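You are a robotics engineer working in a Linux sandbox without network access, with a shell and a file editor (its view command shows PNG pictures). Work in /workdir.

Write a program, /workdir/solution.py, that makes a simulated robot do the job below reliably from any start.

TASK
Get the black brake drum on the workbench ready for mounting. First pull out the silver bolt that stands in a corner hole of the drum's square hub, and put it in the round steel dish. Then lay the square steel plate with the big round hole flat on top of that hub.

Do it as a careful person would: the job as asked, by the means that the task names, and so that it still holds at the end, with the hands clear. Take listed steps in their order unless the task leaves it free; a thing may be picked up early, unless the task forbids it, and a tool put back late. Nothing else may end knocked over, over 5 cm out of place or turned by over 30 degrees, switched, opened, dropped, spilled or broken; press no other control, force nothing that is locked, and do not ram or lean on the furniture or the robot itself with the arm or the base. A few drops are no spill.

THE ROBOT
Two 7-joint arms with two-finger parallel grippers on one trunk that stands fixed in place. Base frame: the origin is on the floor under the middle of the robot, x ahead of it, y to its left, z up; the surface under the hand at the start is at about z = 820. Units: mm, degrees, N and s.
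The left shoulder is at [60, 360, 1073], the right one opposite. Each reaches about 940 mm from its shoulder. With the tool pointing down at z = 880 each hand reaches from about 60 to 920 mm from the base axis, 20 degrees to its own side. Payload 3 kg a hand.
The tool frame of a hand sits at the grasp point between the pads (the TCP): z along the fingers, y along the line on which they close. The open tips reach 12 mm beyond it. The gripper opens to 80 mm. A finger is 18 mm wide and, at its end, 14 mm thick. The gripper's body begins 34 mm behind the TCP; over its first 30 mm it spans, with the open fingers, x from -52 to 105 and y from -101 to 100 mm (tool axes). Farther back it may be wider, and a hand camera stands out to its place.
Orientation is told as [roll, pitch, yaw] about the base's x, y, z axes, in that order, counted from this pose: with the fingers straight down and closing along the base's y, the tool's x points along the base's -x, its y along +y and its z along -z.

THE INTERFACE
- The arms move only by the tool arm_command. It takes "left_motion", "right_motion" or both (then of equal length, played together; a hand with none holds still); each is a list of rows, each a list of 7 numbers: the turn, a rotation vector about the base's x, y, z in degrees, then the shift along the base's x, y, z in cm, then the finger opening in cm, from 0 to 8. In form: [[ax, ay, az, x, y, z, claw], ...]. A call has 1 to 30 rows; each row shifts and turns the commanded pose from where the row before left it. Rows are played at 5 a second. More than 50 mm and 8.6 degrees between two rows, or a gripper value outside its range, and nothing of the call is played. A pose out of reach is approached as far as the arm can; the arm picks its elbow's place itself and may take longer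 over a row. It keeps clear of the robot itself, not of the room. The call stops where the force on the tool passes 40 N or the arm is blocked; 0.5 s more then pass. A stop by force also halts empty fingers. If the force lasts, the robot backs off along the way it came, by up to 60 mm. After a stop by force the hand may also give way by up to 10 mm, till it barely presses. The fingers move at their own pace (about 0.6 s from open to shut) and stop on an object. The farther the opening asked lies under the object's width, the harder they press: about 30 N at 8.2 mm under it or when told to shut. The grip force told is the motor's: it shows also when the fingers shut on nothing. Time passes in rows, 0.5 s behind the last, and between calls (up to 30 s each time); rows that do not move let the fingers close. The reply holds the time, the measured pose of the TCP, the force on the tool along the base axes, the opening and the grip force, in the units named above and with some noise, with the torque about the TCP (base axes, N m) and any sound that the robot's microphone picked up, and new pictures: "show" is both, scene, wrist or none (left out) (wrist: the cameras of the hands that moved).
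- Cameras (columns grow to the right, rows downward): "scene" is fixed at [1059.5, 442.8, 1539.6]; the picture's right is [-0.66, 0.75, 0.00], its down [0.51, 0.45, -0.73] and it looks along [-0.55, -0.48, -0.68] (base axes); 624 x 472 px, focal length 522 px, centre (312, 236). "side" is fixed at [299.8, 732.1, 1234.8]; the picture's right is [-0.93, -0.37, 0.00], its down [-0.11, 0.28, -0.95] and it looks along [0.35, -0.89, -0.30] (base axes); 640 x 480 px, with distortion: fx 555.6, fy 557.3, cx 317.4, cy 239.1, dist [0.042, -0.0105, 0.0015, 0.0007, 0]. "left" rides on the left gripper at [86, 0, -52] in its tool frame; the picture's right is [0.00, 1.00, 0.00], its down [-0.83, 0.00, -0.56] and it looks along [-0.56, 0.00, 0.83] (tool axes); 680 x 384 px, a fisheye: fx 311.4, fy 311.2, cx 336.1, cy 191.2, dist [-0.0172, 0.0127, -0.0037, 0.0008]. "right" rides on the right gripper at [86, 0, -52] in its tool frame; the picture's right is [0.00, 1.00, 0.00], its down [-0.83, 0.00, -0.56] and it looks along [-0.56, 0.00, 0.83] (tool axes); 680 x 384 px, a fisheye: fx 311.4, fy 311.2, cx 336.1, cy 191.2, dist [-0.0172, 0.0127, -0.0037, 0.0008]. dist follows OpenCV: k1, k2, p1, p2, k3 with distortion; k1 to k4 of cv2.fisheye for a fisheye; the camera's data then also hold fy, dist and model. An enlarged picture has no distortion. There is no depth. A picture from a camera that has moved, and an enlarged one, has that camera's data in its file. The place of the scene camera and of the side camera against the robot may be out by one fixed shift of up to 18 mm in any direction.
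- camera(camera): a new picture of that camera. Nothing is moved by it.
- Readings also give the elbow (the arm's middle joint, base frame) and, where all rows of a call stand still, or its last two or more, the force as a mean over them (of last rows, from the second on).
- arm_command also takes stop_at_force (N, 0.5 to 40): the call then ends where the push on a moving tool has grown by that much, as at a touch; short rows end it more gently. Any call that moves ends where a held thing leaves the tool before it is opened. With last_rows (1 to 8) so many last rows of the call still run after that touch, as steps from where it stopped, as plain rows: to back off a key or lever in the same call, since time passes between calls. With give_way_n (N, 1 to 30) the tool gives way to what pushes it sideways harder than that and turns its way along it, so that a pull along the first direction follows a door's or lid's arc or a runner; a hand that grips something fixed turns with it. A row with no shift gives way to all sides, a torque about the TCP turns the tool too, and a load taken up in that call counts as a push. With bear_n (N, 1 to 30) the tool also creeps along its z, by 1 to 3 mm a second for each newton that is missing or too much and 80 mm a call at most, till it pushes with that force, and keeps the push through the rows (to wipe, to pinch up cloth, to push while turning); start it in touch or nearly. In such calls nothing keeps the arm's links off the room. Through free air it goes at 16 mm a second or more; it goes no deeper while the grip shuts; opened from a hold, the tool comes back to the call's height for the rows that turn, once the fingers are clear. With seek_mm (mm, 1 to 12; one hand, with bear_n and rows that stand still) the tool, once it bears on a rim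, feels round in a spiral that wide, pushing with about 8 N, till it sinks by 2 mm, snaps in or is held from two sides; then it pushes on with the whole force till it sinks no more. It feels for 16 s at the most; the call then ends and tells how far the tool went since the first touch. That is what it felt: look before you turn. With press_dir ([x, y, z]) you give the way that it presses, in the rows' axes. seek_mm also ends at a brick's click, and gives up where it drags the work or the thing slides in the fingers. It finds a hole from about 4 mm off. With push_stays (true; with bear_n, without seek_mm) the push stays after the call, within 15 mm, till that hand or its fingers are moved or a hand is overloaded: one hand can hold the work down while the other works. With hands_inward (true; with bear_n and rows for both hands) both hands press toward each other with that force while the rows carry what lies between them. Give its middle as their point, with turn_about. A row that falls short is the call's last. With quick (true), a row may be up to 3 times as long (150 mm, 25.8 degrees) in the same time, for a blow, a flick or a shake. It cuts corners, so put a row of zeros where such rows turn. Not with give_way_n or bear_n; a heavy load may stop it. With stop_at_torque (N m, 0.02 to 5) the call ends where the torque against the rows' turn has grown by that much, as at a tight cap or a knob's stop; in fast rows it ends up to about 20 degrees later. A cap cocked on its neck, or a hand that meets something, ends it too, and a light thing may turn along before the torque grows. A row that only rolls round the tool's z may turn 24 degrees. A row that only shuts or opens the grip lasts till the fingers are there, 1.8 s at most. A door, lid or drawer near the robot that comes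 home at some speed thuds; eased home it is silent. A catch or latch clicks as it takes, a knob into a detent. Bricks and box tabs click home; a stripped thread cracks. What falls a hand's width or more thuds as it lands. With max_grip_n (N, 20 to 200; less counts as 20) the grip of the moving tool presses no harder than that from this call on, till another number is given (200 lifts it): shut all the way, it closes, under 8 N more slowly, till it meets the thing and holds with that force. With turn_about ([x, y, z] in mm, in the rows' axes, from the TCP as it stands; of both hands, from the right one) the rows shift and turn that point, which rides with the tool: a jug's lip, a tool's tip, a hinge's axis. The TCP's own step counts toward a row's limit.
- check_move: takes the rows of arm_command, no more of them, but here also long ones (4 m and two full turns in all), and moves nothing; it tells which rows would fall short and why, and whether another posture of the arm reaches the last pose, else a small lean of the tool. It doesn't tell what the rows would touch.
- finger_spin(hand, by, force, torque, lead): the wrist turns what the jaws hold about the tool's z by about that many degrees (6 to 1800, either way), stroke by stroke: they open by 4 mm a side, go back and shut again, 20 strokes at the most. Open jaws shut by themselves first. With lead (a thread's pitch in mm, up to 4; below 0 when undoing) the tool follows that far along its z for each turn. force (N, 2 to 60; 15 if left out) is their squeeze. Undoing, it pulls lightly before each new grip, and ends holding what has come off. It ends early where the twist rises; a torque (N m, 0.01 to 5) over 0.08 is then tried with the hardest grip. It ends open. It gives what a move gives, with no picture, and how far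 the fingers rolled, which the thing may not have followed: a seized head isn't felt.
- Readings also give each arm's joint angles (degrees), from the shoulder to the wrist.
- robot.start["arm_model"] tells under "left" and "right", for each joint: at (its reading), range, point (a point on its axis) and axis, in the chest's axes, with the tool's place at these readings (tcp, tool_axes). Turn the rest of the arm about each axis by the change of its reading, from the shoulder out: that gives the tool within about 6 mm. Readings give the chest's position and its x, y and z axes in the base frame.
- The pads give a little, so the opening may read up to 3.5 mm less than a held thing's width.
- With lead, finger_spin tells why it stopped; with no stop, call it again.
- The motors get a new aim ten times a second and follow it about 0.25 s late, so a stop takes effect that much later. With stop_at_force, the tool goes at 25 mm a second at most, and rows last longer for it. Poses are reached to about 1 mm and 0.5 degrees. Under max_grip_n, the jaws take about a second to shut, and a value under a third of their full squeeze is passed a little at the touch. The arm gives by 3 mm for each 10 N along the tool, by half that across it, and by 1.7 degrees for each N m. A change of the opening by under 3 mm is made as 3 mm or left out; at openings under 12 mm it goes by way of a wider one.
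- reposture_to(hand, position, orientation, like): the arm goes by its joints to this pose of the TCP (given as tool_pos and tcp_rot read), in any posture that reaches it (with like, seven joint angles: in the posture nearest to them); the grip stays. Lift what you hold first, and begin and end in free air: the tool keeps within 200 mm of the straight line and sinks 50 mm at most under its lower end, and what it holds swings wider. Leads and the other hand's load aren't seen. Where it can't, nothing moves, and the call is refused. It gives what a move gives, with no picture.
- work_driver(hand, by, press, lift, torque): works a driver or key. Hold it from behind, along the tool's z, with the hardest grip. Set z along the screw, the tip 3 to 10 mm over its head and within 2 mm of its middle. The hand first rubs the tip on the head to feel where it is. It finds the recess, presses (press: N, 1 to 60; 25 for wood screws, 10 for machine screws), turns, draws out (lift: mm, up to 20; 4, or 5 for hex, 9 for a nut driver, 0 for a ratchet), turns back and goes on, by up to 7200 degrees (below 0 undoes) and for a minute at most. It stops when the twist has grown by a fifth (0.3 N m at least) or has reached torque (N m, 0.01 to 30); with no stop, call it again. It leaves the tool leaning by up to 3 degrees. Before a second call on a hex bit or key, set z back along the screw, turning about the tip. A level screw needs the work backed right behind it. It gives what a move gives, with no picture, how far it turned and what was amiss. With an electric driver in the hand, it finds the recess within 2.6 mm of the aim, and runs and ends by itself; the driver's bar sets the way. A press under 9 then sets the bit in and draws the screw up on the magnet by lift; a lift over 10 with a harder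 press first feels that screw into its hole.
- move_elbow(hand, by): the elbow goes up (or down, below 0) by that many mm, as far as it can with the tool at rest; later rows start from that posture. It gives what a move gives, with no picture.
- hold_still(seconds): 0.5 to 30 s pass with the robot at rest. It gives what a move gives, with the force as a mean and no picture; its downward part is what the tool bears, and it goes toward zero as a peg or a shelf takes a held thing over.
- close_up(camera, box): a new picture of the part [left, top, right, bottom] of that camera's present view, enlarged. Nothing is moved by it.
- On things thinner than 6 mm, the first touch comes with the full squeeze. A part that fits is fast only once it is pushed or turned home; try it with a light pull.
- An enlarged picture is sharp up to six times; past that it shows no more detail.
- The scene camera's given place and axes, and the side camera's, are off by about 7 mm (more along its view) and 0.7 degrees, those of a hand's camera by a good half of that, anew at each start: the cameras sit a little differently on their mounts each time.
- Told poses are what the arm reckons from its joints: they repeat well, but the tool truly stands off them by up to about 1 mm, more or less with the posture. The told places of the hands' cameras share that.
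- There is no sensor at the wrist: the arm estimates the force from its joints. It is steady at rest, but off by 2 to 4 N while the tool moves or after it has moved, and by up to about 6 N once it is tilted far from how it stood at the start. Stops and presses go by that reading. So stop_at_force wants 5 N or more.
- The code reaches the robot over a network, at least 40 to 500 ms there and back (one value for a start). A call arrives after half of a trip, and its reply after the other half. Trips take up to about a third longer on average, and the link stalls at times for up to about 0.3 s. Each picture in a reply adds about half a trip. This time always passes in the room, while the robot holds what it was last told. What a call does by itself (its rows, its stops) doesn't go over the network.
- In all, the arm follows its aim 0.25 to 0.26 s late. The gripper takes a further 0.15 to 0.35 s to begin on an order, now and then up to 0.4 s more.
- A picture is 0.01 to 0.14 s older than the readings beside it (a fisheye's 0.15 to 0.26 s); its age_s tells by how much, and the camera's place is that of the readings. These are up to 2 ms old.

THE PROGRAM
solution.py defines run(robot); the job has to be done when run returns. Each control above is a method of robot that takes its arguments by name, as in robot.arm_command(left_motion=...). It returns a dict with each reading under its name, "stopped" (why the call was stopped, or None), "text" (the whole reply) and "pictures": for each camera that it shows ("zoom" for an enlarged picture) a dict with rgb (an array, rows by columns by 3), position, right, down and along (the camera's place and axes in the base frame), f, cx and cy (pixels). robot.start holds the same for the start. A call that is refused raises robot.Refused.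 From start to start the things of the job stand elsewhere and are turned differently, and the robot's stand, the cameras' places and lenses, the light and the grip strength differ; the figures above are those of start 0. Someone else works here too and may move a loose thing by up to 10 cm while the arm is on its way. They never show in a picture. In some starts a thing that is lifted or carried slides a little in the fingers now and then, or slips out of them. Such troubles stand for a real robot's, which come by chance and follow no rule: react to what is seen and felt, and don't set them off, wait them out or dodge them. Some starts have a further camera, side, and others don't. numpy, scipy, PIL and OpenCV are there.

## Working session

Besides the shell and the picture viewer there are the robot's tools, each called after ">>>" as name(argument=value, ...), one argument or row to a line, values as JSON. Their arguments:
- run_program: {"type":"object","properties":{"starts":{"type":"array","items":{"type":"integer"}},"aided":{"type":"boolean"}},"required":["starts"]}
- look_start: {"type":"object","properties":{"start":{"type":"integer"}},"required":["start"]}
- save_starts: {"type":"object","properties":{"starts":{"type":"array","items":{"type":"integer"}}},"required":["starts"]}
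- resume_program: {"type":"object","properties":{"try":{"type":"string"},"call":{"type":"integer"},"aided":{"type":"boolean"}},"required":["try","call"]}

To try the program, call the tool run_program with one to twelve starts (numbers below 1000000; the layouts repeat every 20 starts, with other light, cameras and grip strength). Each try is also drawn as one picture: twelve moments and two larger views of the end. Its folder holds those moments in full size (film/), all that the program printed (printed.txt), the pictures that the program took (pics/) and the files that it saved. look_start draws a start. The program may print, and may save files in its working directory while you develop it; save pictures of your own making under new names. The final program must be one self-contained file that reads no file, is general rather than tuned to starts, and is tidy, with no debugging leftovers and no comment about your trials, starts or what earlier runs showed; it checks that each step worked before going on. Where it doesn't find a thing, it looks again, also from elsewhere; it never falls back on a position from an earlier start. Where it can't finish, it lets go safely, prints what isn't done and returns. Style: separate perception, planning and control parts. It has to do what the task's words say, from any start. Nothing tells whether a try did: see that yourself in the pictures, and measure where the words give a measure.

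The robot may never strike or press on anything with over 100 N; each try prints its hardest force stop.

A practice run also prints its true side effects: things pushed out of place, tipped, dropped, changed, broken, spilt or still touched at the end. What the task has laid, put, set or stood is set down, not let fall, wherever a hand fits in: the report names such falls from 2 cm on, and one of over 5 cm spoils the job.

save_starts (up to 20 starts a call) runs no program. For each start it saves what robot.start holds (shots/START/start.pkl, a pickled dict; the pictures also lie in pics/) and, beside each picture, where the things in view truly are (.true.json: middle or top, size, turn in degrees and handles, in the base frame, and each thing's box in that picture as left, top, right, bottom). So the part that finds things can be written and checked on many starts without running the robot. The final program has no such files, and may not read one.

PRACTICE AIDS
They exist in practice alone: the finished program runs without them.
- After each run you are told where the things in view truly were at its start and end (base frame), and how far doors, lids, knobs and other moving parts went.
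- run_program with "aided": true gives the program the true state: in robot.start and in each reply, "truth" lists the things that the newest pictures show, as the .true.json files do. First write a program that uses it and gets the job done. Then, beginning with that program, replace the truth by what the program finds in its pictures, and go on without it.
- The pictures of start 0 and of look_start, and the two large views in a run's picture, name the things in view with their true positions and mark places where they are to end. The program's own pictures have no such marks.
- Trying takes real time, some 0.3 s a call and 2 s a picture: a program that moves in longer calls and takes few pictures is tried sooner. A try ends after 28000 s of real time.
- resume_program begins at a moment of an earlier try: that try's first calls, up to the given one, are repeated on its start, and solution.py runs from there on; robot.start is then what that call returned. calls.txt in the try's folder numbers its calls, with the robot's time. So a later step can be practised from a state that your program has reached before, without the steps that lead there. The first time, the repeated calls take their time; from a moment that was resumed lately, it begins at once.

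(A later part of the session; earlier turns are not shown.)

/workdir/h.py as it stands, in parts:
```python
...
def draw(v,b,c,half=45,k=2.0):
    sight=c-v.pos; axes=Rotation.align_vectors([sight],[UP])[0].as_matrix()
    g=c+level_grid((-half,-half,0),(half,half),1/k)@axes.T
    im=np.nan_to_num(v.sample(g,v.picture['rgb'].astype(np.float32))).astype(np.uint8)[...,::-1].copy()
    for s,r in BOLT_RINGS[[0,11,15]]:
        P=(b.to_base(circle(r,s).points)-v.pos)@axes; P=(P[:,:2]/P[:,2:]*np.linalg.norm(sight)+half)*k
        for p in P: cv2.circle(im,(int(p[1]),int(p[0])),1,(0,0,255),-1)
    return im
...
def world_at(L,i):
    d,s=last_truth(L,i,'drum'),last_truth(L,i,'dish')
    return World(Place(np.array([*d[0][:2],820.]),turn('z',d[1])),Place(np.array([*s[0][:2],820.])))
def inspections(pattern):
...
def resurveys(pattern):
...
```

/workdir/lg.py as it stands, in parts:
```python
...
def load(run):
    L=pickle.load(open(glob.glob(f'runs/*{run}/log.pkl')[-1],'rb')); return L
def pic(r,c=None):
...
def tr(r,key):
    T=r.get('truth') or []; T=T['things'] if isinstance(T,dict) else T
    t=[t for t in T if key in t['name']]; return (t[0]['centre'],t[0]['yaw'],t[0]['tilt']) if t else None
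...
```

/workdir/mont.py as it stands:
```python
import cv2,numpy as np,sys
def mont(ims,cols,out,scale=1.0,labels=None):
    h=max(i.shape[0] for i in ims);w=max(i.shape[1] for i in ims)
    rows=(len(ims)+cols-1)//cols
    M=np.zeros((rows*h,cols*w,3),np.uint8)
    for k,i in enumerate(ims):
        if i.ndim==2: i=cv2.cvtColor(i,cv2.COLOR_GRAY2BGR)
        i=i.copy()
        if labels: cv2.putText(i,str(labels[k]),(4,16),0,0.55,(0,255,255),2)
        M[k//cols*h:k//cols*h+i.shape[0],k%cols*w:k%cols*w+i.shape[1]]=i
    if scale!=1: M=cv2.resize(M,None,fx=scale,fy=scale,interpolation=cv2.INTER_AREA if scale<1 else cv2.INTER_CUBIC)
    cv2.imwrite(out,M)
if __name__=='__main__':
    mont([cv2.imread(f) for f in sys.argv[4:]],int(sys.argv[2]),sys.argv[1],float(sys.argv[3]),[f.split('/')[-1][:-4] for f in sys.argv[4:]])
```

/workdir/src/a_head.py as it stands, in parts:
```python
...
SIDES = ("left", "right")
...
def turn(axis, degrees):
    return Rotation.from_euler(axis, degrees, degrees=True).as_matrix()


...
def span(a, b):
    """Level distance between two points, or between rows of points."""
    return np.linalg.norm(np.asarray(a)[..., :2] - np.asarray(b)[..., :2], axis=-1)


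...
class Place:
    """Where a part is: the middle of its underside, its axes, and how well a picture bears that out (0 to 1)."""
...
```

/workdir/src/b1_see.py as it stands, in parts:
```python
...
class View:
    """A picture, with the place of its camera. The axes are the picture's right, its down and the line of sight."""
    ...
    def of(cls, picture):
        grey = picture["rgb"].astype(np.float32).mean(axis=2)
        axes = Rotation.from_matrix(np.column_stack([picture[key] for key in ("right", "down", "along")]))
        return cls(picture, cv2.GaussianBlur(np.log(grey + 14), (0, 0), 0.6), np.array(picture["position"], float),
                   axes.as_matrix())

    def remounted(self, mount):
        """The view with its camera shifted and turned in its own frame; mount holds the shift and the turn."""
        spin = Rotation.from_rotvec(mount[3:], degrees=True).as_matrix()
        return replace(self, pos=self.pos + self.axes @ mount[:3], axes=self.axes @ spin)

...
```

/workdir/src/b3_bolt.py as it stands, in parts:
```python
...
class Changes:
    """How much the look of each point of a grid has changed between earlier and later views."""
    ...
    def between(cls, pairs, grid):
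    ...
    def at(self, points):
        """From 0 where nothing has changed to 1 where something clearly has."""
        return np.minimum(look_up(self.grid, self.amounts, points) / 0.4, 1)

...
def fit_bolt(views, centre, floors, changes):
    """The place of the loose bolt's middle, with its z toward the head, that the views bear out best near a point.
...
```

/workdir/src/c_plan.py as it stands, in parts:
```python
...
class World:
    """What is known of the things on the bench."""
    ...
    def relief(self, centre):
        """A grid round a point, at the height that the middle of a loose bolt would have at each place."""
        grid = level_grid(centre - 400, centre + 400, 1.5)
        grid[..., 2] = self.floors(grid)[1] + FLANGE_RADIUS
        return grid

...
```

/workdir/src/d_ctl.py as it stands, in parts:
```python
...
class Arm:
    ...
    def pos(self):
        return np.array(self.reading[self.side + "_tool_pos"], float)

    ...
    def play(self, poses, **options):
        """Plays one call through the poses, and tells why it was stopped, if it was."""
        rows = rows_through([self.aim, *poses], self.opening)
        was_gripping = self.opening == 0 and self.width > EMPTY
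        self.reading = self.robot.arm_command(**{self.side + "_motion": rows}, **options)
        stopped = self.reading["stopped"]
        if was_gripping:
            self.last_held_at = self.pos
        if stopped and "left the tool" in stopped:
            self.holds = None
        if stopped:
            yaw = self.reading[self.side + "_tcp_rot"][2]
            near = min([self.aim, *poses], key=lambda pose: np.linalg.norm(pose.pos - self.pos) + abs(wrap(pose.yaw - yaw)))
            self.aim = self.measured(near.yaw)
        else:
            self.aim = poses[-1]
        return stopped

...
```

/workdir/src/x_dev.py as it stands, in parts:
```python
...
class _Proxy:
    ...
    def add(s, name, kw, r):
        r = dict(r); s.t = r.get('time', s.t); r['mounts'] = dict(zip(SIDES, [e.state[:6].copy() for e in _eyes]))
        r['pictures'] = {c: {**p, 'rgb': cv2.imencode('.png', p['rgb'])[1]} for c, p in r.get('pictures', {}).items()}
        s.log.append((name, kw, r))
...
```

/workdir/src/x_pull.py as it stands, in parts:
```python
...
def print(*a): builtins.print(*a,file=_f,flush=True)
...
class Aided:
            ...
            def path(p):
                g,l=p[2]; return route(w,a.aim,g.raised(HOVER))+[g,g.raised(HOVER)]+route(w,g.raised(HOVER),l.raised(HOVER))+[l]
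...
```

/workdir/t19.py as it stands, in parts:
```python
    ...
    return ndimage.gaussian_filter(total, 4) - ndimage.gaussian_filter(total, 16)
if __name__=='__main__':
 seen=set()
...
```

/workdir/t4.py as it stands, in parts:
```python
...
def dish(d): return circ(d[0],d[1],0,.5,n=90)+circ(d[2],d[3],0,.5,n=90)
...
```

>>> run_program(
  starts=[0,2,6,7,10,14],
  aided=true,
)

```text
start 0: the program ran to its end; ended at 772 s after 500 calls; force stops 0; side effects: drum right bolt1 was dropped, not set down; silver flange bolt was let fall 12 cm into its place; picture: runs/021_start0/film.png
truly, at the start (base frame, mm): silver flange bolt middle [743.0, 17.0, 939.0], turned -135.0 degrees; steel parts dish middle [587.0, -180.0, 841.0], turned -91.0 degrees; steel setting plate middle [706.0, 215.0, 825.0], turned -34.0 degrees; right brake drum middle [792.0, 14.0, 888.0], turned -135.0 degrees; nut middle [560.0, -197.0, 838.0], turned -56.0 degrees; washer middle [610.0, -212.0, 835.0], turned -96.0 degrees; nut middle [599.0, -181.0, 838.0], turned -26.0 degrees; nut middle [570.0, -153.0, 838.0], turned -86.0 degrees; washer middle [618.0, -155.0, 835.0], turned -96.0 degrees; crumpled paper ball middle [742.0, -391.0, 846.0], turned -135.0 degrees
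truly, at the end (base frame, mm): silver flange bolt middle [747.0, -173.0, 828.0], turned 59.0 degrees; steel parts dish middle [587.0, -180.0, 841.0], turned -91.0 degrees; steel setting plate middle [706.0, 215.0, 825.0], turned -34.0 degrees; right brake drum middle [792.0, 14.0, 888.0], turned -135.0 degrees
[42 66s] Trouble: drop 7.
[82 125s] spot [635 -25 830] r168 l180 s0.41
[89 147s] grasp tilt -21 open 39 dz -1.5 w 19.6
[95 159s] Trouble: drop 12.
[136 218s] spot [ 739 -166  830] r191 l100 s0.53
[136 218s] Trouble: the left arm has no way to where it is needed.
[177 278s] spot [ 739 -166  830] r191 l100 s0.52
[177 278s] Trouble: the left arm has no way to where it is needed.
[218 339s] spot [ 739 -166  830] r193 l90 s0.53
[218 339s] Trouble: the left arm has no way to where it is needed.
[259 400s] spot [ 739 -166  830] r190 l100 s0.49
[259 400s] Trouble: the left arm has no way to where it is needed.
[300 461s] spot [ 738 -167  830] r193 l80 s0.54
[300 461s] Trouble: the left arm has no way to where it is needed.
[341 522s] spot [ 739 -167  830] r193 l80 s0.54
[341 522s] Trouble: the left arm has no way to where it is needed.
[382 585s] spot [ 739 -166  830] r195 l90 s0.56
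[382 585s] Trouble: the left arm has no way to where it is needed.
[423 647s] spot [ 738 -167  830] r193 l90 s0.52
[423 647s] Trouble: the left arm has no way to where it is needed.
[453 696s] Trouble: the left arm fell short by 9 mm.
[496 762s] spot [ 739 -166  830] r193 l80 s0.56
[496 762s] Trouble: the left arm has no way to where it is needed.
[498 767s] Not done: the bolt is not in the dish.
[498 767s] Not done: the plate does not lie flat on the hub.

start 2: the program ran to its end; ended at 549 s after 281 calls; force stops 0; side effects: drum right bolt1 was dropped, not set down; silver flange bolt was let fall 14 cm into its place; picture: runs/021_start2/film.png
truly, at the start (base frame, mm): silver flange bolt middle [708.0, -89.0, 939.0], turned -135.0 degrees; steel parts dish middle [504.0, -182.0, 841.0], turned -162.0 degrees; steel setting plate middle [663.0, 197.0, 825.0], turned 66.0 degrees; right brake drum middle [757.0, -92.0, 888.0], turned -135.0 degrees; nut middle [507.0, -193.0, 838.0], turned -97.0 degrees; washer middle [481.0, -214.0, 835.0], turned -167.0 degrees; nut middle [479.0, -162.0, 838.0], turned -127.0 degrees; washer middle [538.0, -203.0, 835.0], turned -167.0 degrees; nut middle [524.0, -157.0, 838.0], turned -157.0 degrees
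truly, at the end (base frame, mm): silver flange bolt middle [619.0, -122.0, 840.0], turned -99.0 degrees; steel parts dish middle [502.0, -181.0, 841.0], turned -159.0 degrees; steel setting plate middle [663.0, 197.0, 825.0], turned 66.0 degrees; right brake drum middle [757.0, -92.0, 888.0], turned -135.0 degrees
[43 78s] Trouble: drop 1.
[82 142s] spot [ 592 -134  830] r208 l90 s0.28
[96 173s] spot [ 662 -110  928] r99 l80 s0.35
[109 200s] spot [740 -95 952] r52 l10 s0.57
[116 224s] grasp tilt 0 open 39 dz -4.1 w 19.4
[121 236s] Trouble: drop 4.
[160 299s] spot [ 581 -122  830] r187 l80 s0.45
[169 327s] grasp tilt 0 open 40 dz 1.4 w 7.5
[175 340s] Trouble: drop 10.
[214 404s] spot [ 620 -120  830] r139 l170 s0.36
[227 431s] spot [ 518 -158  844] r249 l170 s0.41
[234 454s] blocked 6.6
[243 472s] blocked 6.7
[251 490s] blocked 8.5
[260 508s] grasp tilt 0 open 39 dz 2.9 w 15.2
[279 544s] new area 407.0

start 6: the program ran to its end; ended at 982 s after 593 calls; force stops 1, the hardest at 40 N; side effects: drum right bolt1 was dropped, not set down; silver flange bolt was let fall 8 cm into its place; picture: runs/021_start6/film.png
truly, at the start (base frame, mm): silver flange bolt middle [669.0, 321.0, 939.0], turned 1.0 degrees; steel parts dish middle [552.0, 111.0, 841.0], turned -149.0 degrees; steel setting plate middle [367.0, 502.0, 825.0], turned 23.0 degrees; right brake drum middle [636.0, 357.0, 888.0], turned 1.0 degrees; washer middle [537.0, 74.0, 835.0], turned -154.0 degrees; nut middle [557.0, 100.0, 838.0], turned -84.0 degrees; nut middle [523.0, 125.0, 838.0], turned -114.0 degrees; washer middle [590.0, 98.0, 835.0], turned -154.0 degrees; nut middle [566.0, 140.0, 838.0], turned -144.0 degrees; sponge middle [560.0, 630.0,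 836.0]
truly, at the end (base frame, mm): silver flange bolt middle [523.0, 104.0, 842.0], turned 83.0 degrees; steel parts dish middle [551.0, 111.0, 841.0], turned -149.0 degrees; steel setting plate middle [367.0, 502.0, 825.0], turned 23.0 degrees; right brake drum middle [637.0, 356.0, 888.0], turned 1.0 degrees
[42 63s] Trouble: drop 6.
[82 120s] spot [603 199 830] r148 l80 s0.35
[95 146s] spot [654 278 928] r81 l80 s0.36
[109 171s] spot [ 738 -169  830] r538 l70 s0.13
[118 180s] spot [ 846 -173  830] r583 l60 s0.18
[131 200s] spot [671 332 952] r43 l90 s0.30
[131 200s] Trouble: the dropped bolt is nowhere to be seen.
[170 258s] spot [603 199 830] r148 l80 s0.37
[170 258s] Trouble: the left arm has no way to where it is needed.
[210 320s] spot [603 199 830] r148 l80 s0.37
[210 320s] Trouble: the left arm has no way to where it is needed.
[250 382s] spot [605 199 830] r148 l90 s0.35
[263 404s] spot [654 278 928] r71 l80 s0.36
[271 446s] grasp tilt 12 open 61 dz 2.4 w 0.0
[271 446s] Trouble: the fingers missed the bolt.
[311 506s] spot [604 199 830] r147 l90 s0.34
[324 528s] spot [655 280 928] r71 l80 s0.35
[337 550s] spot [670 334 952] r48 l60 s0.29
[350 573s] spot [550 319 928] r98 l80 s0.34
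[363 596s] spot [788 118 830] r285 l90 s0.25
[363 596s] Trouble: the dropped bolt is nowhere to be seen.
[403 657s] spot [605 199 830] r147 l80 s0.37
[410 671s] grasp tilt -7 open 80 dz -5.2 w 0.0
[410 671s] Trouble: the fingers missed the bolt.
[451 732s] spot [652 215 830] r141 l90 s0.36
[460 752s] grasp tilt 38 open 33 dz -1.8 w 13.4
[466 766s] Trouble: drop 14.
[506 822s] spot [594 124 844] r236 l180 s0.44
[513 842s] blocked 8.3
[521 858s] grasp tilt -7 open 39 dz -2.6 w 8.0
[527 870s] Trouble: drop 4.
[567 926s] spot [715 328 928] r89 l80 s0.72
[573 953s] grasp tilt 12 open 28 dz -0.4 w 7.7
[591 977s] new area 830.0

start 7: the program ran to its end; ended at 438 s after 243 calls; force stops 0; side effects: drum right bolt1 was dropped, not set down; silver flange bolt was let fall 10 cm into its place; picture: runs/021_start7/film.png
truly, at the start (base frame, mm): silver flange bolt middle [773.0, -121.0, 939.0], turned 134.0 degrees; steel parts dish middle [406.0, -182.0, 841.0], turned 83.0 degrees; steel setting plate middle [632.0, 107.0, 825.0], turned 38.0 degrees; right brake drum middle [770.0, -170.0, 888.0], turned 135.0 degrees; nut middle [420.0, -211.0, 838.0], turned 88.0 degrees; nut middle [435.0, -168.0, 838.0], turned 118.0 degrees; nut middle [394.0, -180.0, 838.0], turned 148.0 degrees; washer middle [373.0, -204.0, 835.0], turned 78.0 degrees; washer middle [387.0, -148.0, 835.0], turned 78.0 degrees; crumpled paper ball middle [671.0, -532.0, 846.0], turned -135.0 degrees
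truly, at the end (base frame, mm): silver flange bolt middle [442.0, -143.0, 842.0], turned -135.0 degrees; steel parts dish middle [406.0, -182.0, 841.0], turned 83.0 degrees; steel setting plate middle [632.0, 107.0, 825.0], turned 38.0 degrees; right brake drum middle [770.0, -170.0, 888.0], turned 135.0 degrees
[42 66s] Trouble: drop 14.
[81 120s] spot [ 502 -207  830] r277 l80 s0.58
[89 160s] grasp tilt 0 open 61 dz -2.5 w 40.8
[95 173s] Trouble: drop 6.
[134 227s] spot [ 533 -230  830] r261 l80 s0.49
[141 254s] grasp tilt 0 open 39 dz -1.2 w 19.4
[147 268s] Trouble: drop 14.
[186 322s] spot [ 448 -154  844] r339 l80 s0.63
[193 356s] blocked 5.1
[203 376s] blocked 6.8
[212 391s] blocked 6.2
[222 409s] grasp tilt 0 open 50 dz -0.9 w 15.3
[241 434s] new area 378.0

start 10: the program ran to its end; ended at 1415 s after 819 calls; force stops 0; side effects: silver flange bolt was let fall 4 cm into its place; picture: runs/021_start10/film.png
truly, at the start (base frame, mm): silver flange bolt middle [465.0, 419.0, 939.0], turned 79.0 degrees; steel parts dish middle [315.0, 85.0, 841.0], turned -8.0 degrees; steel setting plate middle [321.0, 652.0, 825.0], turned 61.0 degrees; right brake drum middle [422.0, 394.0, 888.0], turned 79.0 degrees; sponge middle [560.0, 630.0, 836.0]; washer middle [294.0, 119.0, 835.0], turned -13.0 degrees; nut middle [329.0, 56.0, 838.0], turned 27.0 degrees; washer middle [350.0, 103.0, 835.0], turned -13.0 degrees; nut middle [318.0, 97.0, 838.0], turned 57.0 degrees
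truly, at the end (base frame, mm): silver flange bolt middle [479.0, 321.0, 828.0], turned 62.0 degrees; steel parts dish middle [315.0, 85.0, 841.0], turned -8.0 degrees; steel setting plate middle [321.0, 652.0, 825.0], turned 61.0 degrees; right brake drum middle [423.0, 394.0, 888.0], turned 79.0 degrees
[44 68s] Trouble: drop 6.
[84 128s] spot [415 200 830] r198 l80 s0.61
[93 151s] grasp tilt 0 open 61 dz 0.8 w 40.9
[99 164s] Trouble: drop 5.
[139 224s] spot [438 248 830] r134 l80 s0.41
[147 245s] grasp tilt 38 open 39 dz -4.5 w 14.9
[149 248s] Trouble: the left arm was stopped (stopped in row 4 (left hand): the held thing left the tool).
[190 308s] spot [463 414 952] r69 l80 s0.34
[203 332s] spot [787 118 830] r466 l110 s0.26
[216 355s] spot [ 542 -108  830] r511 l70 s0.22
[230 376s] spot [301 600 830] r237 l90 s0.28
[245 403s] spot [803 309 830] r388 l80 s0.22
[245 403s] Trouble: the dropped bolt is nowhere to be seen.
[285 465s] spot [458 531 830] r132 l110 s0.19
[298 488s] spot [463 414 952] r79 l80 s0.39
[305 523s] grasp tilt 12 open 61 dz 2.2 w 0.0
[305 523s] Trouble: the fingers missed the bolt.
[345 582s] spot [462 414 952] r78 l80 s0.37
[352 617s] grasp tilt 12 open 61 dz 2.3 w 0.0
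[352 617s] Trouble: the fingers missed the bolt.
[392 676s] spot [464 414 952] r78 l80 s0.37
[399 710s] grasp tilt 12 open 61 dz 2.2 w 0.0
[399 710s] Trouble: the fingers missed the bolt.
[439 769s] spot [458 528 830] r134 l60 s0.19
[453 792s] spot [463 414 952] r78 l80 s0.37
[460 821s] grasp tilt 12 open 61 dz 2.8 w 0.0
[460 821s] Trouble: the fingers missed the bolt.
[500 879s] spot [462 414 952] r56 l90 s0.30
[513 902s] spot [795 304 830] r388 l80 s0.23
[526 924s] spot [324 371 928] r99 l80 s0.29
[539 945s] spot [336 606 830] r216 l100 s0.24
[552 967s] spot [368 662 830] r273 l80 s0.27
[552 967s] Trouble: the dropped bolt is nowhere to be seen.
[593 1030s] spot [459 532 830] r131 l110 s0.20
[606 1053s] spot [462 414 952] r69 l80 s0.36
[619 1075s] spot [534 642 830] r289 l10 s0.23
[632 1097s] spot [335 668 830] r289 l90 s0.25
[647 1123s] spot [792 302 830] r384 l80 s0.25
[647 1123s] Trouble: the dropped bolt is nowhere to be seen.
[687 1185s] spot [458 532 830] r134 l110 s0.20
[700 1209s] spot [809 262 830] r413 l80 s0.24
[713 1231s] spot [462 414 952] r71 l80 s0.33
[727 1256s] spot [882 197 830] r493 l70 s0.23
[740 1278s] spot [770 293 830] r399 l80 s0.25
[740 1278s] Trouble: the dropped bolt is nowhere to be seen.
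[780 1339s] spot [459 530 830] r133 l110 s0.22
[795 1365s] spot [561 479 830] r164 l90 s0.28
[808 1388s] spot [335 413 928] r98 l80 s0.54
[815 1410s] grasp tilt 38 open 39 dz -1.6 w 0.0
[815 1410s] Trouble: the fingers missed the bolt.
[817 1413s] Not done: the bolt is not in the dish.
[817 1413s] Not done: the plate does not lie flat on the hub.

start 14: the program ran to its end; ended at 445 s after 266 calls; force stops 1, the hardest at 40 N; side effects: none; picture: runs/021_start14/film.png
truly, at the start (base frame, mm): silver flange bolt middle [654.0, -207.0, 939.0], turned -43.0 degrees; steel parts dish middle [414.0, 1.0, 841.0], turned 123.0 degrees; steel setting plate middle [868.0, 416.0, 825.0], turned 122.0 degrees; right brake drum middle [655.0, -158.0, 888.0], turned -43.0 degrees; sponge middle [877.0, 85.0, 836.0]; nut middle [426.0, 30.0, 838.0], turned 158.0 degrees; nut middle [443.0, -12.0, 838.0], turned 128.0 degrees
truly, at the end (base frame, mm): silver flange bolt middle [443.0, 22.0, 842.0], turned -32.0 degrees; steel parts dish middle [413.0, 1.0, 841.0], turned 123.0 degrees; steel setting plate middle [868.0, 416.0, 825.0], turned 122.0 degrees; right brake drum middle [656.0, -158.0, 888.0], turned -43.0 degrees
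[42 67s] Trouble: drop 8.
[81 118s] spot [502 -72 830] r168 l80 s0.54
[89 146s] grasp tilt 0 open 39 dz -3.8 w 19.5
[94 154s] Trouble: the right arm was stopped (stopped in row 8 (right hand): the held thing left the tool).
[133 206s] spot [499 -74 830] r189 l80 s0.51
[141 234s] grasp tilt 0 open 28 dz -0.7 w 8.0
[148 252s] Trouble: drop 5.
[187 303s] spot [592   2 830] r167 l80 s0.48
[195 327s] grasp tilt -21 open 61 dz -3.1 w 41.0
[197 331s] Trouble: the right arm was stopped (stopped in row 6 (right hand): the held thing left the tool).
[236 385s] spot [597  15 830] r179 l80 s0.50
[245 412s] grasp tilt 0 open 57 dz -0.1 w 8.0
[264 440s] new area 844.25
```

```bash
cd /workdir; python3 lg.py 021_start7 172 243 9 | grep -v "check ok" | cut -c1-170
```

```text
173 305s r 18 F [341.5, -491.6, 1222.8] [0, 0, -25] f [0, 2, 0] w 79.6 
174 CAM scene silver=([432,-148,842],-82,79) plate=([632,107,825],38,0) drum=([770,-170,888],135,0)
176 310s r 16 F [463.3, -168.3, 934.2] [0, 0, -42] f [0, 0, -1] w 79.6 
177 CAM right silver=([432,-148,842],-82,79) plate=([632,107,825],38,0) drum=([770,-170,888],135,0)
179 314s r 15 F [465.2, -143.2, 933.9] [0, 0, 35] f [0, 0, 0] w 79.6 
180 CAM right silver=([432,-148,842],-82,79) plate=([632,107,825],38,0) drum=([770,-170,888],135,0)
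182 318s r 15 F [441.1, -135.5, 933.7] [0, 0, 111] f [-1, 2, 1] w 79.6 
183 CAM right silver=([432,-148,842],-82,79) plate=([632,107,825],38,0) drum=([770,-170,888],135,0)
185 322s r 15 F [428.4, -157.5, 934.1] [0, 0, -172] f [0, 1, 0] w 79.6 
186 CAM right silver=([432,-148,842],-82,79) plate=([632,107,825],38,0) drum=([770,-170,888],135,0)
188 345s r 1 F [407.3, -154.4, 914.0] [0, 0, -171] f [0, 1, 0] w 79.6 
189 346s r 1 F [407.3, -154.4, 904.8] [0, 0, -171] f [-1, 2, 1] w 79.6 
190 348s r 1 F [407.4, -154.5, 904.9] [0, 0, -171] f [0, 2, 1] w 28.2 
191 354s r 28 F6.0 [407.8, -154.1, 854.1] [0, 0, -171] f [0, 0, 1] w 28.2 stopped in row 27 (right hand): the force on the tool changed by as much as was asked; the comma
192 355s r 4 F6.0 [408.1, -153.8, 854.1] [0, 0, -171] f [0, 1, 1] w 28.2 stopped in row 3 (right hand): the force on the tool changed by as much as was asked; the command
193 356s r 1 F [408.3, -154.0, 855.2] [0, 0, -171] f [0, 1, -1] w 28.2 
194 358s r 7 F [407.7, -154.4, 910.8] [0, 0, -171] f [-1, 1, 0] w 28.2 
196 359s r 1 F [407.7, -154.6, 913.2] [0, 0, -171] f [-1, 1, 0] w 28.2 
197 363s r 16 F [411.9, -154.2, 913.4] [0, 0, 104] f [0, 1, 1] w 28.2 
198 366s r 16 F [416.3, -155.0, 913.5] [0, 0, 19] f [-2, 1, 1] w 28.2 
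199 367s r 1 F [416.4, -154.8, 903.0] [0, 0, 19] f [0, 1, 0] w 28.2 
200 368s r 1 F [416.4, -154.8, 903.1] [0, 0, 19] f [0, 0, 0] w 33.0 
201 374s r 28 F6.0 [416.5, -154.4, 854.2] [0, 0, 19] f [0, 0, 0] w 33.0 stopped in row 27 (right hand): the force on the tool changed by as much as was asked; the command
202 376s r 4 F6.0 [416.6, -154.4, 854.2] [0, 0, 19] f [1, 0, 0] w 33.0 stopped in row 3 (right hand): the force on the tool changed by as much as was asked; the commanded
203 376s r 1 F [416.4, -154.1, 855.3] [0, 0, 19] f [1, 1, -1] w 33.0 
204 378s r 7 F [416.3, -154.6, 910.6] [0, 0, 19] f [0, 2, 0] w 33.0 
206 380s r 1 F [416.5, -154.5, 914.8] [0, 0, 19] f [0, 2, -1] w 33.0 
207 381s r 5 F [424.0, -149.9, 915.1] [0, 12, 39] f [0, 0, 1] w 33.0 
208 382s r 1 F [424.2, -150.0, 905.2] [0, 12, 39] f [-1, 1, 1] w 33.0 
209 383s r 1 F [424.4, -150.1, 905.1] [0, 12, 39] f [-1, 1, 1] w 36.0 
210 389s r 28 F6.0 [424.6, -150.4, 855.1] [0, 12, 39] f [0, 2, 3] w 36.0 stopped in row 28 (right hand): the force on the tool changed by as much as was asked; the comman
211 391s r 4 F6.0 [424.7, -150.5, 855.1] [0, 12, 39] f [1, 3, 3] w 36.0 stopped in row 3 (right hand): the force on the tool changed by as much as was asked; the commande
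212 391s r 1 F [424.6, -150.7, 856.0] [0, 12, 39] f [0, 3, 1] w 36.0 
213 394s r 7 F [424.6, -150.3, 911.5] [0, 12, 39] f [-1, 0, -1] w 36.0 
215 395s r 1 F [424.8, -150.3, 915.0] [0, 12, 39] f [0, 0, -1] w 36.0 
216 397s r 8 F [423.0, -158.5, 915.0] [0, 0, 79] f [0, 2, -1] w 36.0 
217 398s r 1 F [422.9, -158.0, 905.2] [0, 0, 79] f [0, 1, 1] w 36.0 
218 399s r 1 F [422.9, -158.0, 905.2] [0, 0, 79] f [0, 1, 1] w 50.0 
219 405s r 28 F6.0 [422.9, -157.5, 849.7] [0, 0, 79] f [-2, 2, 4] w 50.0 
220 406s r 1 F6.0 [422.5, -157.6, 849.3] [0, 0, 79] f [-2, 1, 1] w 50.0 stopped in row 1 (right hand): the force on the tool changed by as much as was asked; the commande
221 407s r 1 F6.0 [422.7, -157.7, 849.2] [0, 0, 79] f [-3, 3, 3] w 49.6 
222 409s r 1 F [423.3, -158.2, 849.2] [0, 0, 79] f [0, 0, 3] w 15.3 
223 411s r 6 F10.0 [423.6, -158.4, 859.9] [0, 0, 79] f [0, 1, -1] w 15.3 
224 412s r 6 F [423.2, -158.1, 904.4] [0, 0, 79] f [0, 1, 0] w 15.3 
226 414s r 1 F [423.3, -158.1, 914.9] [0, 0, 79] f [-2, 1, -1] w 15.3 
227 416s r 12 F [424.9, -173.2, 969.1] [0, 0, 27] f [0, 0, 1] w 15.3 
228 CAM right silver=([442,-143,842],-135,79) plate=([632,107,825],38,0) drum=([770,-170,888],135,0)
230 419s r 4 F [425.6, -183.0, 914.2] [0, 0, 13] f [1, 0, 0] w 15.3 
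231 420s r 1 F [425.6, -183.6, 904.3] [0, 0, 13] f [0, 2, 1] w 15.3 
232 CAM right silver=([442,-143,842],-135,79) plate=([632,107,825],38,0) drum=([770,-170,888],135,0)
233 426s r 28 F6.0 [425.6, -183.2, 854.3] [0, 0, 13] f [-1, 1, 2] w 15.3 stopped in row 27 (right hand): the force on the tool changed by as much as was asked; the comman
234 427s r 5 F6.0 [425.8, -182.8, 854.2] [0, 0, 13] f [-1, 1, 2] w 15.3 stopped in row 3 (right hand): the force on the tool changed by as much as was asked; the commande
235 CAM right silver=([442,-143,842],-135,79) plate=([632,107,825],38,0) drum=([770,-170,888],135,0)
236 428s r 1 F [425.8, -182.8, 854.3] [0, 0, 13] f [0, 1, 1] w 26.2 
237 430s r 7 F [425.4, -182.8, 908.7] [0, 0, 12] f [-1, 1, 0] w 26.2 
238 432s r 1 F [425.5, -182.7, 908.9] [0, 0, 12] f [-1, 1, 0] w 79.6 
240 434s r 3 F [424.0, -172.6, 969.2] [0, 0, 27] f [0, 1, 0] w 79.6 
241 CAM right silver=([442,-143,842],-135,79) plate=([632,107,825],38,0) drum=([770,-170,888],135,0)
```

View /workdir/v/m.png

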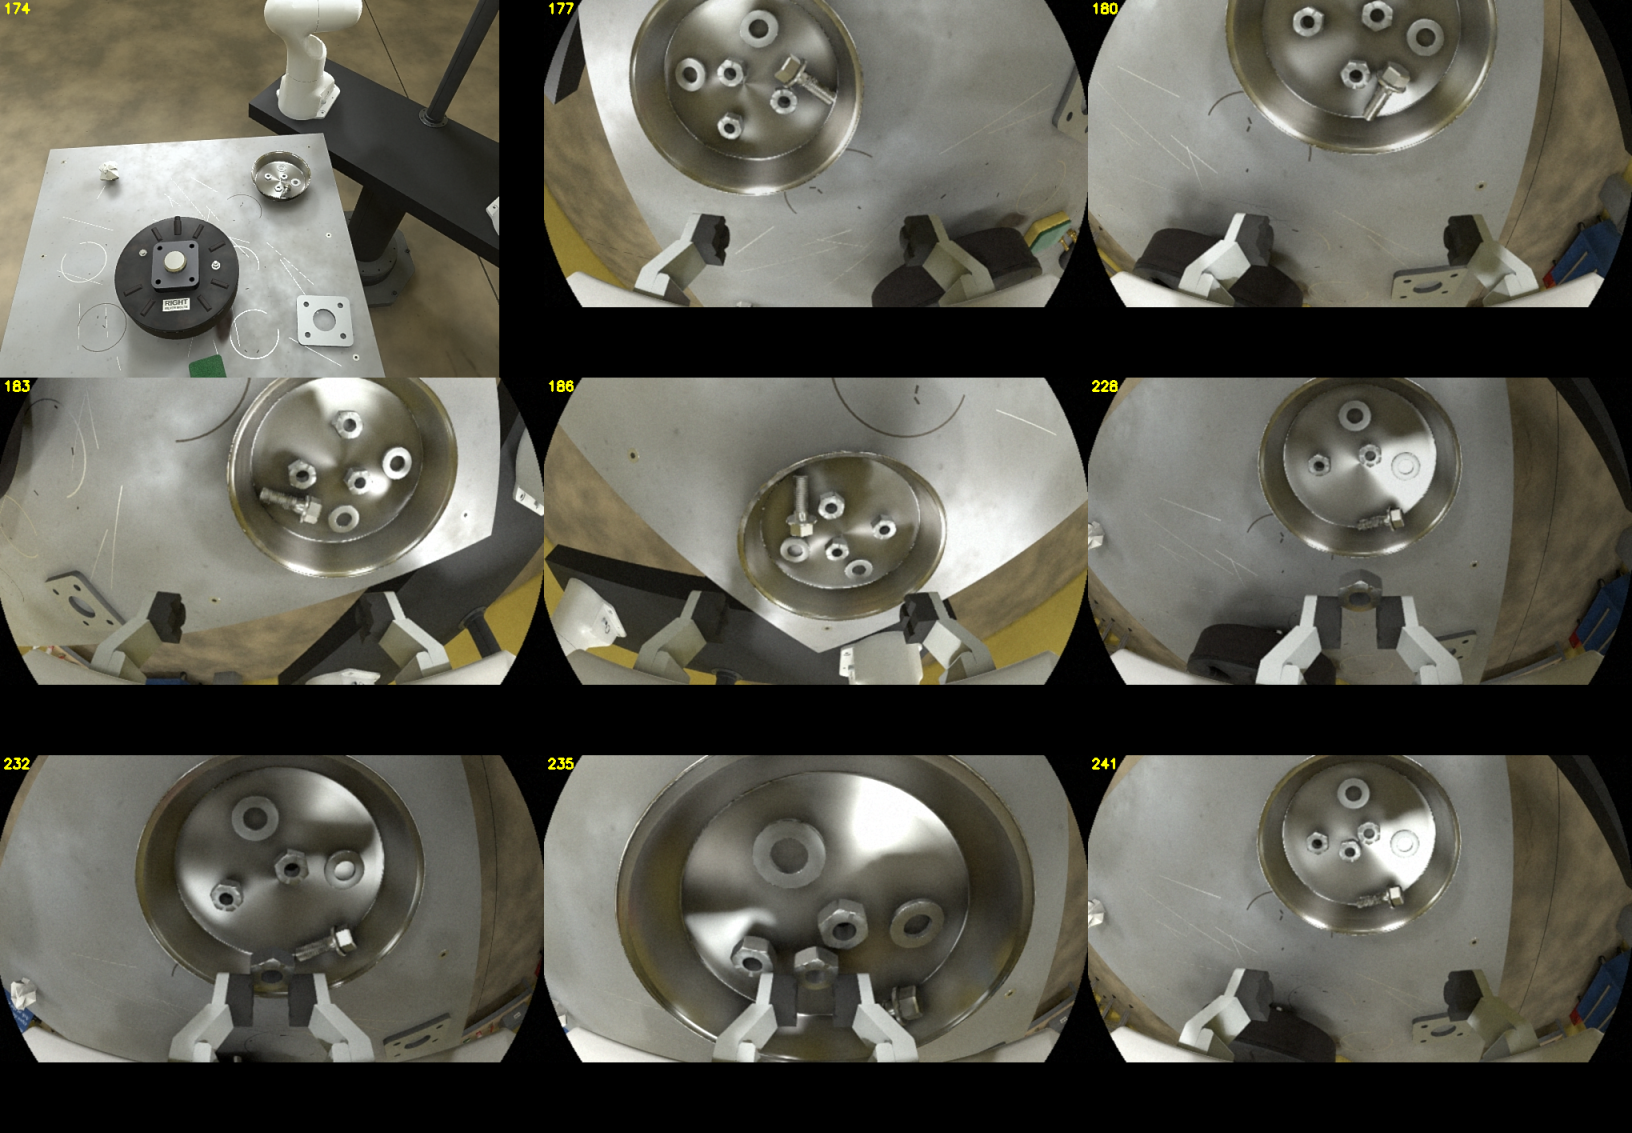

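```bash
cd /workdir; cat > t23.py <<'E'
from h import *
for run in sorted(glob.glob('runs/0*')):
    if not os.path.exists(run+'/log.pkl'): continue
    try: L=load(run[5:])
    except Exception as e: continue
    lift=None
    for i,(n,kw,r) in enumerate(L):
        if isinstance(r,str) or n!='arm_command': continue
        s=[k[:-7] for k in kw if k.endswith('_motion')][0]
        if r['stopped'] and 'left the tool' in r['stopped']:
            # when was it gripped
            t0=None
            for k in range(i-1,0,-1):
                if L[k][0]=='arm_command' and not isinstance(L[k][2],str) and s+'_motion' in L[k][1]:
                    if L[k][1][s+'_motion'][-1][6]>0: break
                    t0=L[k][2]['time']; w=L[k][2][s+'_width']; p0=np.array(L[k][2][s+'_tool_pos'])
            W=world_at(L,i); p=np.array(r[s+'_tool_pos'])
            nxt=[tr(L[k][2],'silver') for k in range(i,min(i+45,len(L))) if L[k][0]=='camera' and tr(L[k][2],'silver')]
            e=np.array(nxt[-1][0]) if nxt else None
            print(run[5:],i,'dt %.1f w %.1f'%(r['time']-t0,w) if t0 else '', 'moved %.0f dz %.0f'%(span(p,p0),p[2]-p0[2]),'rdrum %.0f rdish %.0f z %.0f'%(span(p,W.drum.pos),span(p,W.dish.pos),p[2]), '-> rdrum %.0f rdish %.0f z %.0f'%(span(e,W.drum.pos),span(e,W.dish.pos),e[2]) if e is not None else None)
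E
python3 t23.py
```

```text
Traceback (most recent call last):
  File "/workdir/t23.py", line 7, in <module>
    for i,(n,kw,r) in enumerate(L):
          ^^^^^^^^
ValueError: too many values to unpack (expected 3)
```

```bash
cd /workdir; sed -i 's/    lift=None/    if len(L[0])!=3: continue/' t23.py; python3 t23.py
```

```text
Traceback (most recent call last):
  File "/workdir/t23.py", line 6, in <module>
    if len(L[0])!=3: continue
           ~^^^
IndexError: list index out of range
```

```bash
cd /workdir; sed -i 's/    if len(L\[0\])!=3: continue/    if not L or len(L[0])!=3: continue/' t23.py; python3 t23.py
```

```text
012_start1 31 dt 11.3 w 15.6 moved 123 dz 38 rdrum 169 rdish 260 z 1004 None
013_start15 27 dt 7.5 w 14.1 moved 2 dz 55 rdrum 52 rdish 355 z 1021 None
013_start17 28 dt 7.7 w 15.8 moved 1 dz 53 rdrum 52 rdish 374 z 1020 None
014_start13 30 dt 10.7 w 14.0 moved 157 dz 27 rdrum 169 rdish 160 z 994 -> rdrum 259 rdish 77 z 828
014_start18 30 dt 12.4 w 15.6 moved 146 dz 34 rdrum 192 rdish 261 z 1000 -> rdrum 195 rdish 257 z 828
015_start32 33 dt 9.2 w 15.4 moved 1 dz 55 rdrum 50 rdish 355 z 1022 None
015_start36 164 dt 3.9 w 7.7 moved 0 dz 95 rdrum 302 rdish 33 z 944 None
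017_start13 41 dt 7.6 w 14.0 moved 3 dz 54 rdrum 49 rdish 316 z 1020 -> rdrum 44 rdish 326 z 956
017_start13 73 dt 3.5 w 41.5 moved 0 dz 56 rdrum 46 rdish 334 z 1010 -> rdrum 44 rdish 326 z 956
017_start17 47 dt 16.1 w 15.8 moved 405 dz -34 rdrum 356 rdish 43 z 932 -> rdrum 359 rdish 31 z 842
017_start17 97 dt 3.3 w 7.2 moved 1 dz 45 rdrum 354 rdish 28 z 902 -> rdrum 351 rdish 30 z 842
017_start32 45 dt 15.8 w 15.6 moved 123 dz 36 rdrum 142 rdish 232 z 1003 -> rdrum 98 rdish 287 z 927
018_start8 41 dt 6.2 w 14.3 moved 1 dz 26 rdrum 47 rdish 312 z 992 -> rdrum 48 rdish 313 z 952
019_start14 147 dt 3.6 w 19.8 moved 0 dz 57 rdrum 297 rdish 127 z 892 -> rdrum 303 rdish 84 z 828
019_start6 200 dt 7.5 w 40.6 moved 65 dz 96 rdrum 184 rdish 87 z 945 -> rdrum 161 rdish 120 z 828
020_start32 45 dt 15.7 w 15.4 moved 127 dz 36 rdrum 145 rdish 229 z 1002 None
021_start10 149 dt 3.0 w 14.9 moved 1 dz 43 rdrum 161 rdish 193 z 881 -> rdrum 93 rdish 287 z 828
021_start14 94 dt 7.2 w 19.5 moved 54 dz 142 rdrum 133 rdish 161 z 974 -> rdrum 190 rdish 101 z 828
021_start14 197 dt 3.5 w 41.0 moved 0 dz 56 rdrum 174 rdish 175 z 890 -> rdrum 180 rdish 186 z 828
```

```bash
cd /workdir; cat > t24.py <<'E'
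from h import *
import sys
R={}
for name,s,L,pairs,W,b,nx in resurveys(sys.argv[1]):
    R.setdefault(name,[]).append((s,pairs,W))
D=[]
for name,i,L,side,V,spot,t,W in inspections(sys.argv[1]):
    c=[x for x in R.get(name,[]) if x[0]<i]
    if not c: print('no survey',name,i); continue
    s,pairs,W0=c[-1]
    D.append(dict(name=name,i=i,s=s,side=side,V=[(L[k][2]['pictures'][side],L[k][2]['mounts'][side]) for k in [k for k,(n,kw,r) in enumerate(L) if n=='camera' and kw['camera'] in SIDES and s<k<=i][-4:]],spot=spot,truth=t,W=(W.drum.pos,W.drum.yaw,W.dish.pos)))
    g=W.relief(spot)[200:334,200:334]
    ch=Changes.between(pairs,g); D[-1]['ch']=(ch.grid,ch.amounts)
pickle.dump(D,open(sys.argv[2],'wb')); print(len(D))
for d in D: print(d['name'],d['i'],len(d['V']),d['spot'],d['truth'],'%.0f'%span(d['spot'],d['truth'][0]))
E
python3 t24.py '021*' I21.pkl | awk '{print}' | cut -c1-110 | head -90; python3 t24.py '01[789]*' I19.pkl | head -1
```

```text
72
021_0 82 4 [635. -25. 830.] ([631.0, -27.0, 840.0], -131.0, 180) 4
021_0 136 4 [ 739. -166.  830.] ([747.0, -173.0, 828.0], 59.0, 79) 11
021_0 177 4 [ 739. -166.  830.] ([747.0, -173.0, 828.0], 59.0, 79) 11
021_0 218 4 [ 739. -166.  830.] ([747.0, -173.0, 828.0], 59.0, 79) 11
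021_0 259 4 [ 739. -166.  830.] ([747.0, -173.0, 828.0], 59.0, 79) 11
021_0 300 4 [ 738. -167.  830.] ([747.0, -173.0, 828.0], 59.0, 79) 11
021_0 341 4 [ 739. -167.  830.] ([747.0, -173.0, 828.0], 59.0, 79) 10
021_0 382 4 [ 739. -166.  830.] ([747.0, -173.0, 828.0], 59.0, 79) 11
021_0 423 4 [ 738. -167.  830.] ([747.0, -173.0, 828.0], 59.0, 79) 11
021_0 496 4 [ 739. -166.  830.] ([747.0, -173.0, 828.0], 59.0, 79) 11
021_10 84 4 [415. 200. 830.] ([412.0, 197.0, 828.0], 66.0, 79) 4
021_10 139 4 [438. 248. 830.] ([447.0, 263.0, 828.0], -6.0, 79) 17
021_10 190 4 [463. 414. 952.] ([479.0, 321.0, 828.0], 62.0, 79) 94
021_10 203 4 [787. 118. 830.] ([479.0, 321.0, 828.0], 62.0, 79) 369
021_10 216 4 [ 542. -108.  830.] ([479.0, 321.0, 828.0], 62.0, 79) 434
021_10 230 4 [301. 600. 830.] ([479.0, 321.0, 828.0], 62.0, 79) 331
021_10 245 4 [803. 309. 830.] ([479.0, 321.0, 828.0], 62.0, 79) 324
021_10 285 4 [458. 531. 830.] ([479.0, 321.0, 828.0], 62.0, 79) 211
021_10 298 4 [463. 414. 952.] ([479.0, 321.0, 828.0], 62.0, 79) 94
021_10 345 4 [462. 414. 952.] ([479.0, 321.0, 828.0], 62.0, 79) 95
021_10 392 4 [464. 414. 952.] ([479.0, 321.0, 828.0], 62.0, 79) 94
021_10 439 4 [458. 528. 830.] ([479.0, 321.0, 828.0], 62.0, 79) 208
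021_10 453 4 [463. 414. 952.] ([479.0, 321.0, 828.0], 62.0, 79) 94
021_10 500 4 [462. 414. 952.] ([479.0, 321.0, 828.0], 61.0, 79) 95
021_10 513 4 [795. 304. 830.] ([479.0, 321.0, 828.0], 61.0, 79) 316
021_10 526 4 [324. 371. 928.] ([479.0, 321.0, 828.0], 61.0, 79) 163
021_10 539 4 [336. 606. 830.] ([479.0, 321.0, 828.0], 61.0, 79) 319
021_10 552 4 [368. 662. 830.] ([479.0, 321.0, 828.0], 61.0, 79) 359
021_10 593 4 [459. 532. 830.] ([479.0, 321.0, 828.0], 61.0, 79) 212
021_10 606 4 [462. 414. 952.] ([479.0, 321.0, 828.0], 61.0, 79) 95
021_10 619 4 [534. 642. 830.] ([479.0, 321.0, 828.0], 61.0, 79) 326
021_10 632 4 [335. 668. 830.] ([479.0, 321.0, 828.0], 61.0, 79) 376
021_10 647 4 [792. 302. 830.] ([479.0, 321.0, 828.0], 61.0, 79) 314
021_10 687 4 [458. 532. 830.] ([479.0, 321.0, 828.0], 61.0, 79) 212
021_10 700 4 [809. 262. 830.] ([479.0, 321.0, 828.0], 61.0, 79) 335
021_10 713 4 [462. 414. 952.] ([479.0, 321.0, 828.0], 61.0, 79) 95
021_10 727 4 [882. 197. 830.] ([479.0, 321.0, 828.0], 61.0, 79) 422
021_10 740 4 [770. 293. 830.] ([479.0, 321.0, 828.0], 61.0, 79) 292
021_10 780 4 [459. 530. 830.] ([479.0, 321.0, 828.0], 61.0, 79) 210
021_10 795 4 [561. 479. 830.] ([479.0, 321.0, 828.0], 61.0, 79) 178
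021_10 808 4 [335. 413. 928.] ([479.0, 321.0, 828.0], 61.0, 79) 171
021_14 81 4 [502. -72. 830.] ([515.0, -65.0, 828.0], -77.0, 79) 15
021_14 133 4 [499. -74. 830.] ([490.0, -65.0, 828.0], 64.0, 79) 13
021_14 187 4 [592.   2. 830.] ([593.0, -3.0, 828.0], 130.0, 79) 5
021_14 236 4 [597.  15. 830.] ([599.0, 13.0, 828.0], 156.0, 79) 3
021_2 82 4 [ 592. -134.  830.] ([703.0, -91.0, 962.0], -89.0, 0) 119
021_2 96 4 [ 662. -110.  928.] ([703.0, -91.0, 962.0], -89.0, 0) 45
021_2 109 4 [740. -95. 952.] ([703.0, -91.0, 962.0], -89.0, 0) 37
021_2 160 4 [ 581. -122.  830.] ([573.0, -130.0, 828.0], 99.0, 79) 11
021_2 214 4 [ 620. -120.  830.] ([619.0, -122.0, 840.0], -99.0, 180) 2
021_2 227 4 [ 518. -158.  844.] ([619.0, -122.0, 840.0], -99.0, 180) 107
021_6 82 4 [603. 199. 830.] ([610.0, 211.0, 828.0], 25.0, 79) 14
021_6 95 4 [654. 278. 928.] ([610.0, 211.0, 828.0], 25.0, 79) 80
021_6 109 4 [ 738. -169.  830.] ([610.0, 211.0, 828.0], 25.0, 79) 401
021_6 118 4 [ 846. -173.  830.] ([610.0, 211.0, 828.0], 25.0, 79) 451
021_6 131 4 [671. 332. 952.] ([610.0, 211.0, 828.0], 25.0, 79) 136
021_6 170 4 [603. 199. 830.] ([610.0, 211.0, 828.0], 25.0, 79) 14
021_6 210 4 [603. 199. 830.] ([610.0, 211.0, 828.0], 25.0, 79) 14
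021_6 250 4 [605. 199. 830.] ([610.0, 211.0, 828.0], 25.0, 79) 13
021_6 263 4 [654. 278. 928.] ([610.0, 211.0, 828.0], 25.0, 79) 80
021_6 311 4 [604. 199. 830.] ([610.0, 211.0, 828.0], 25.0, 79) 13
021_6 324 4 [655. 280. 928.] ([610.0, 211.0, 828.0], 25.0, 79) 82
021_6 337 4 [670. 334. 952.] ([610.0, 211.0, 828.0], 25.0, 79) 137
021_6 350 4 [550. 319. 928.] ([610.0, 211.0, 828.0], 25.0, 79) 124
021_6 363 4 [788. 118. 830.] ([610.0, 211.0, 828.0], 25.0, 79) 201
021_6 403 4 [605. 199. 830.] ([610.0, 211.0, 828.0], 25.0, 79) 13
021_6 451 4 [652. 215. 830.] ([653.0, 217.0, 828.0], -151.0, 79) 2
021_6 506 4 [594. 124. 844.] ([595.0, 124.0, 854.0], -145.0, 180) 1
021_6 567 4 [715. 328. 928.] ([718.0, 323.0, 927.0], 58.0, 79) 6
021_7 81 4 [ 502. -207.  830.] ([496.0, -212.0, 828.0], -1.0, 79) 8
021_7 134 4 [ 533. -230.  830.] ([517.0, -235.0, 828.0], -14.0, 79) 17
021_7 186 4 [ 448. -154.  844.] ([432.0, -148.0, 842.0], -82.0, 79) 17
no survey 017_13 64
```

```bash
cd /workdir; python3 t24.py '01[89]*' I19.pkl > o.txt; grep -c "no survey" o.txt; grep -v "no survey" o.txt | head -1
cat > t25.py <<'E'
from h import *
import sys
from multiprocessing import Pool
D=pickle.load(open('I21.pkl','rb'))+pickle.load(open('I19.pkl','rb'))
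# drop repeats
seen=set(); E=[]
for d in D:
    k=(d['name'],tuple(np.round(d['spot']/8)),tuple(np.round(np.array(d['truth'][0])/6)))
    if k not in seen and len(d['V'])==4: seen.add(k); E.append(d)
def prep(d):
    V=[]
    for p,m in d['V']:
        p=dict(p); p['rgb']=cv2.imdecode(p['rgb'],1); V.append(View.of(p).remounted(m))
    W=World(Place(d['W'][0],turn('z',d['W'][1])),Place(d['W'][2]))
    return V,W,Changes(*d['ch'])
def one(d):
    V,W,ch=prep(d)
    b=fit_bolt(V,d['spot'],W.floors,ch)
    return b.pos,b.axes,b.score,float(ch.at(b.pos[None])[0])
if __name__=='__main__':
    with Pool(2) as p: R=p.map(one,E)
    pickle.dump(R,open('R25.pkl','wb'))
    rows=[]
    for d,r in zip(E,R):
        err=np.linalg.norm(r[0]-d['truth'][0]); rows.append((span(d['spot'],d['truth'][0])<40,err<7,round(r[2],2),d['name'],d['i'],round(err),round(r[3],2),round(span(d['truth'][0],d['W'][0]))))
    print(len(rows))
    print('HIT',[(r[2],r[6]) for r in sorted(rows) if r[1]])
    print('WRONG near',[r[2:] for r in sorted(rows) if r[0] and not r[1]])
    print('FALSE',[r[2:7] for r in sorted(rows) if not r[0] and not r[1] and r[2]>0.3])
E
time python3 t25.py
```

```text
2
71
96
HIT [(0.35, 0.63), (0.36, 0.42), (0.37, 0.42), (0.4, 1.0), (0.4, 0.79), (0.41, 0.88), (0.43, 0.9), (0.43, 1.0), (0.44, 1.0), (0.46, 1.0), (0.47, 1.0), (0.48, 1.0), (0.48, 0.54), (0.48, 0.9), (0.49, 1.0), (0.49, 1.0), (0.49, 0.84), (0.49, 1.0), (0.5, 0.79), (0.5, 0.84), (0.5, 1.0), (0.5, 0.75), (0.51, 0.98), (0.51, 1.0), (0.51, 1.0), (0.52, 0.67), (0.52, 1.0), (0.52, 1.0), (0.53, 1.0), (0.53, 0.87), (0.53, 0.93), (0.54, 1.0), (0.54, 0.98), (0.54, 0.74), (0.55, 1.0), (0.55, 0.25), (0.56, 0.5), (0.56, 0.98), (0.56, 1.0), (0.57, 1.0), (0.57, 1.0), (0.58, 1.0), (0.58, 1.0), (0.58, 1.0), (0.59, 1.0), (0.6, 1.0),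 (0.61, 1.0), (0.61, 1.0), (0.62, 1.0), (0.71, 1.0), (0.72, 1.0), (0.76, 1.0)]
WRONG near [(0.33, '021_2', 214, 14, 1.0, 141)]
FALSE [(0.32, '019_7', 271, 459, 0.81), (0.33, '021_10', 795, 206, 0.04), (0.33, '021_6', 95, 126, 0.3), (0.35, '021_2', 96, 64, 0.08), (0.35, '021_6', 350, 153, 0.26), (0.37, '019_20', 161, 121, 1.0), (0.37, '019_20', 241, 159, 0.96), (0.39, '019_20', 135, 234, 0.75), (0.4, '019_20', 371, 152, 0.94), (0.41, '021_2', 227, 111, 1.0), (0.44, '019_20', 148, 206, 0.69), (0.45, '019_20', 174, 155, 0.98), (0.45, '019_20', 310, 122, 0.94), (0.51, '021_10', 808, 201, 0.7)]
real	0m40.435s
user	1m16.188s
sys	0m0.786s
```

```bash
cd /workdir; cat > t26.py <<'E'
from t25 import *
R=pickle.load(open('R25.pkl','rb'))
rows=[]
for d,r in zip(E,R):
    err=np.linalg.norm(r[0]-d['truth'][0])
    if (err<7 and r[2]<0.425) or (err>=7 and r[2]>0.36) or (d['name'],d['i'])==('021_2',214):
        V,W,ch=prep(d); b=Place(r[0],r[1])
        im=np.hstack([draw(v,b,b.pos,45,1.6) for v in V])
        cv2.putText(im,'%s %d %s %.2f'%(d['name'],d['i'],'HIT' if err<7 else 'FALSE',r[2]),(2,12),0,0.45,(0,255,255),1)
        rows.append(im)
if len(rows)%2: rows.append(rows[0]*0)
n=len(rows)//2
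cv2.imwrite('v/m.png',np.hstack([np.vstack(rows[:n]),np.vstack(rows[n:])]))
E
python3 t26.py
```

```text
(no output)
```

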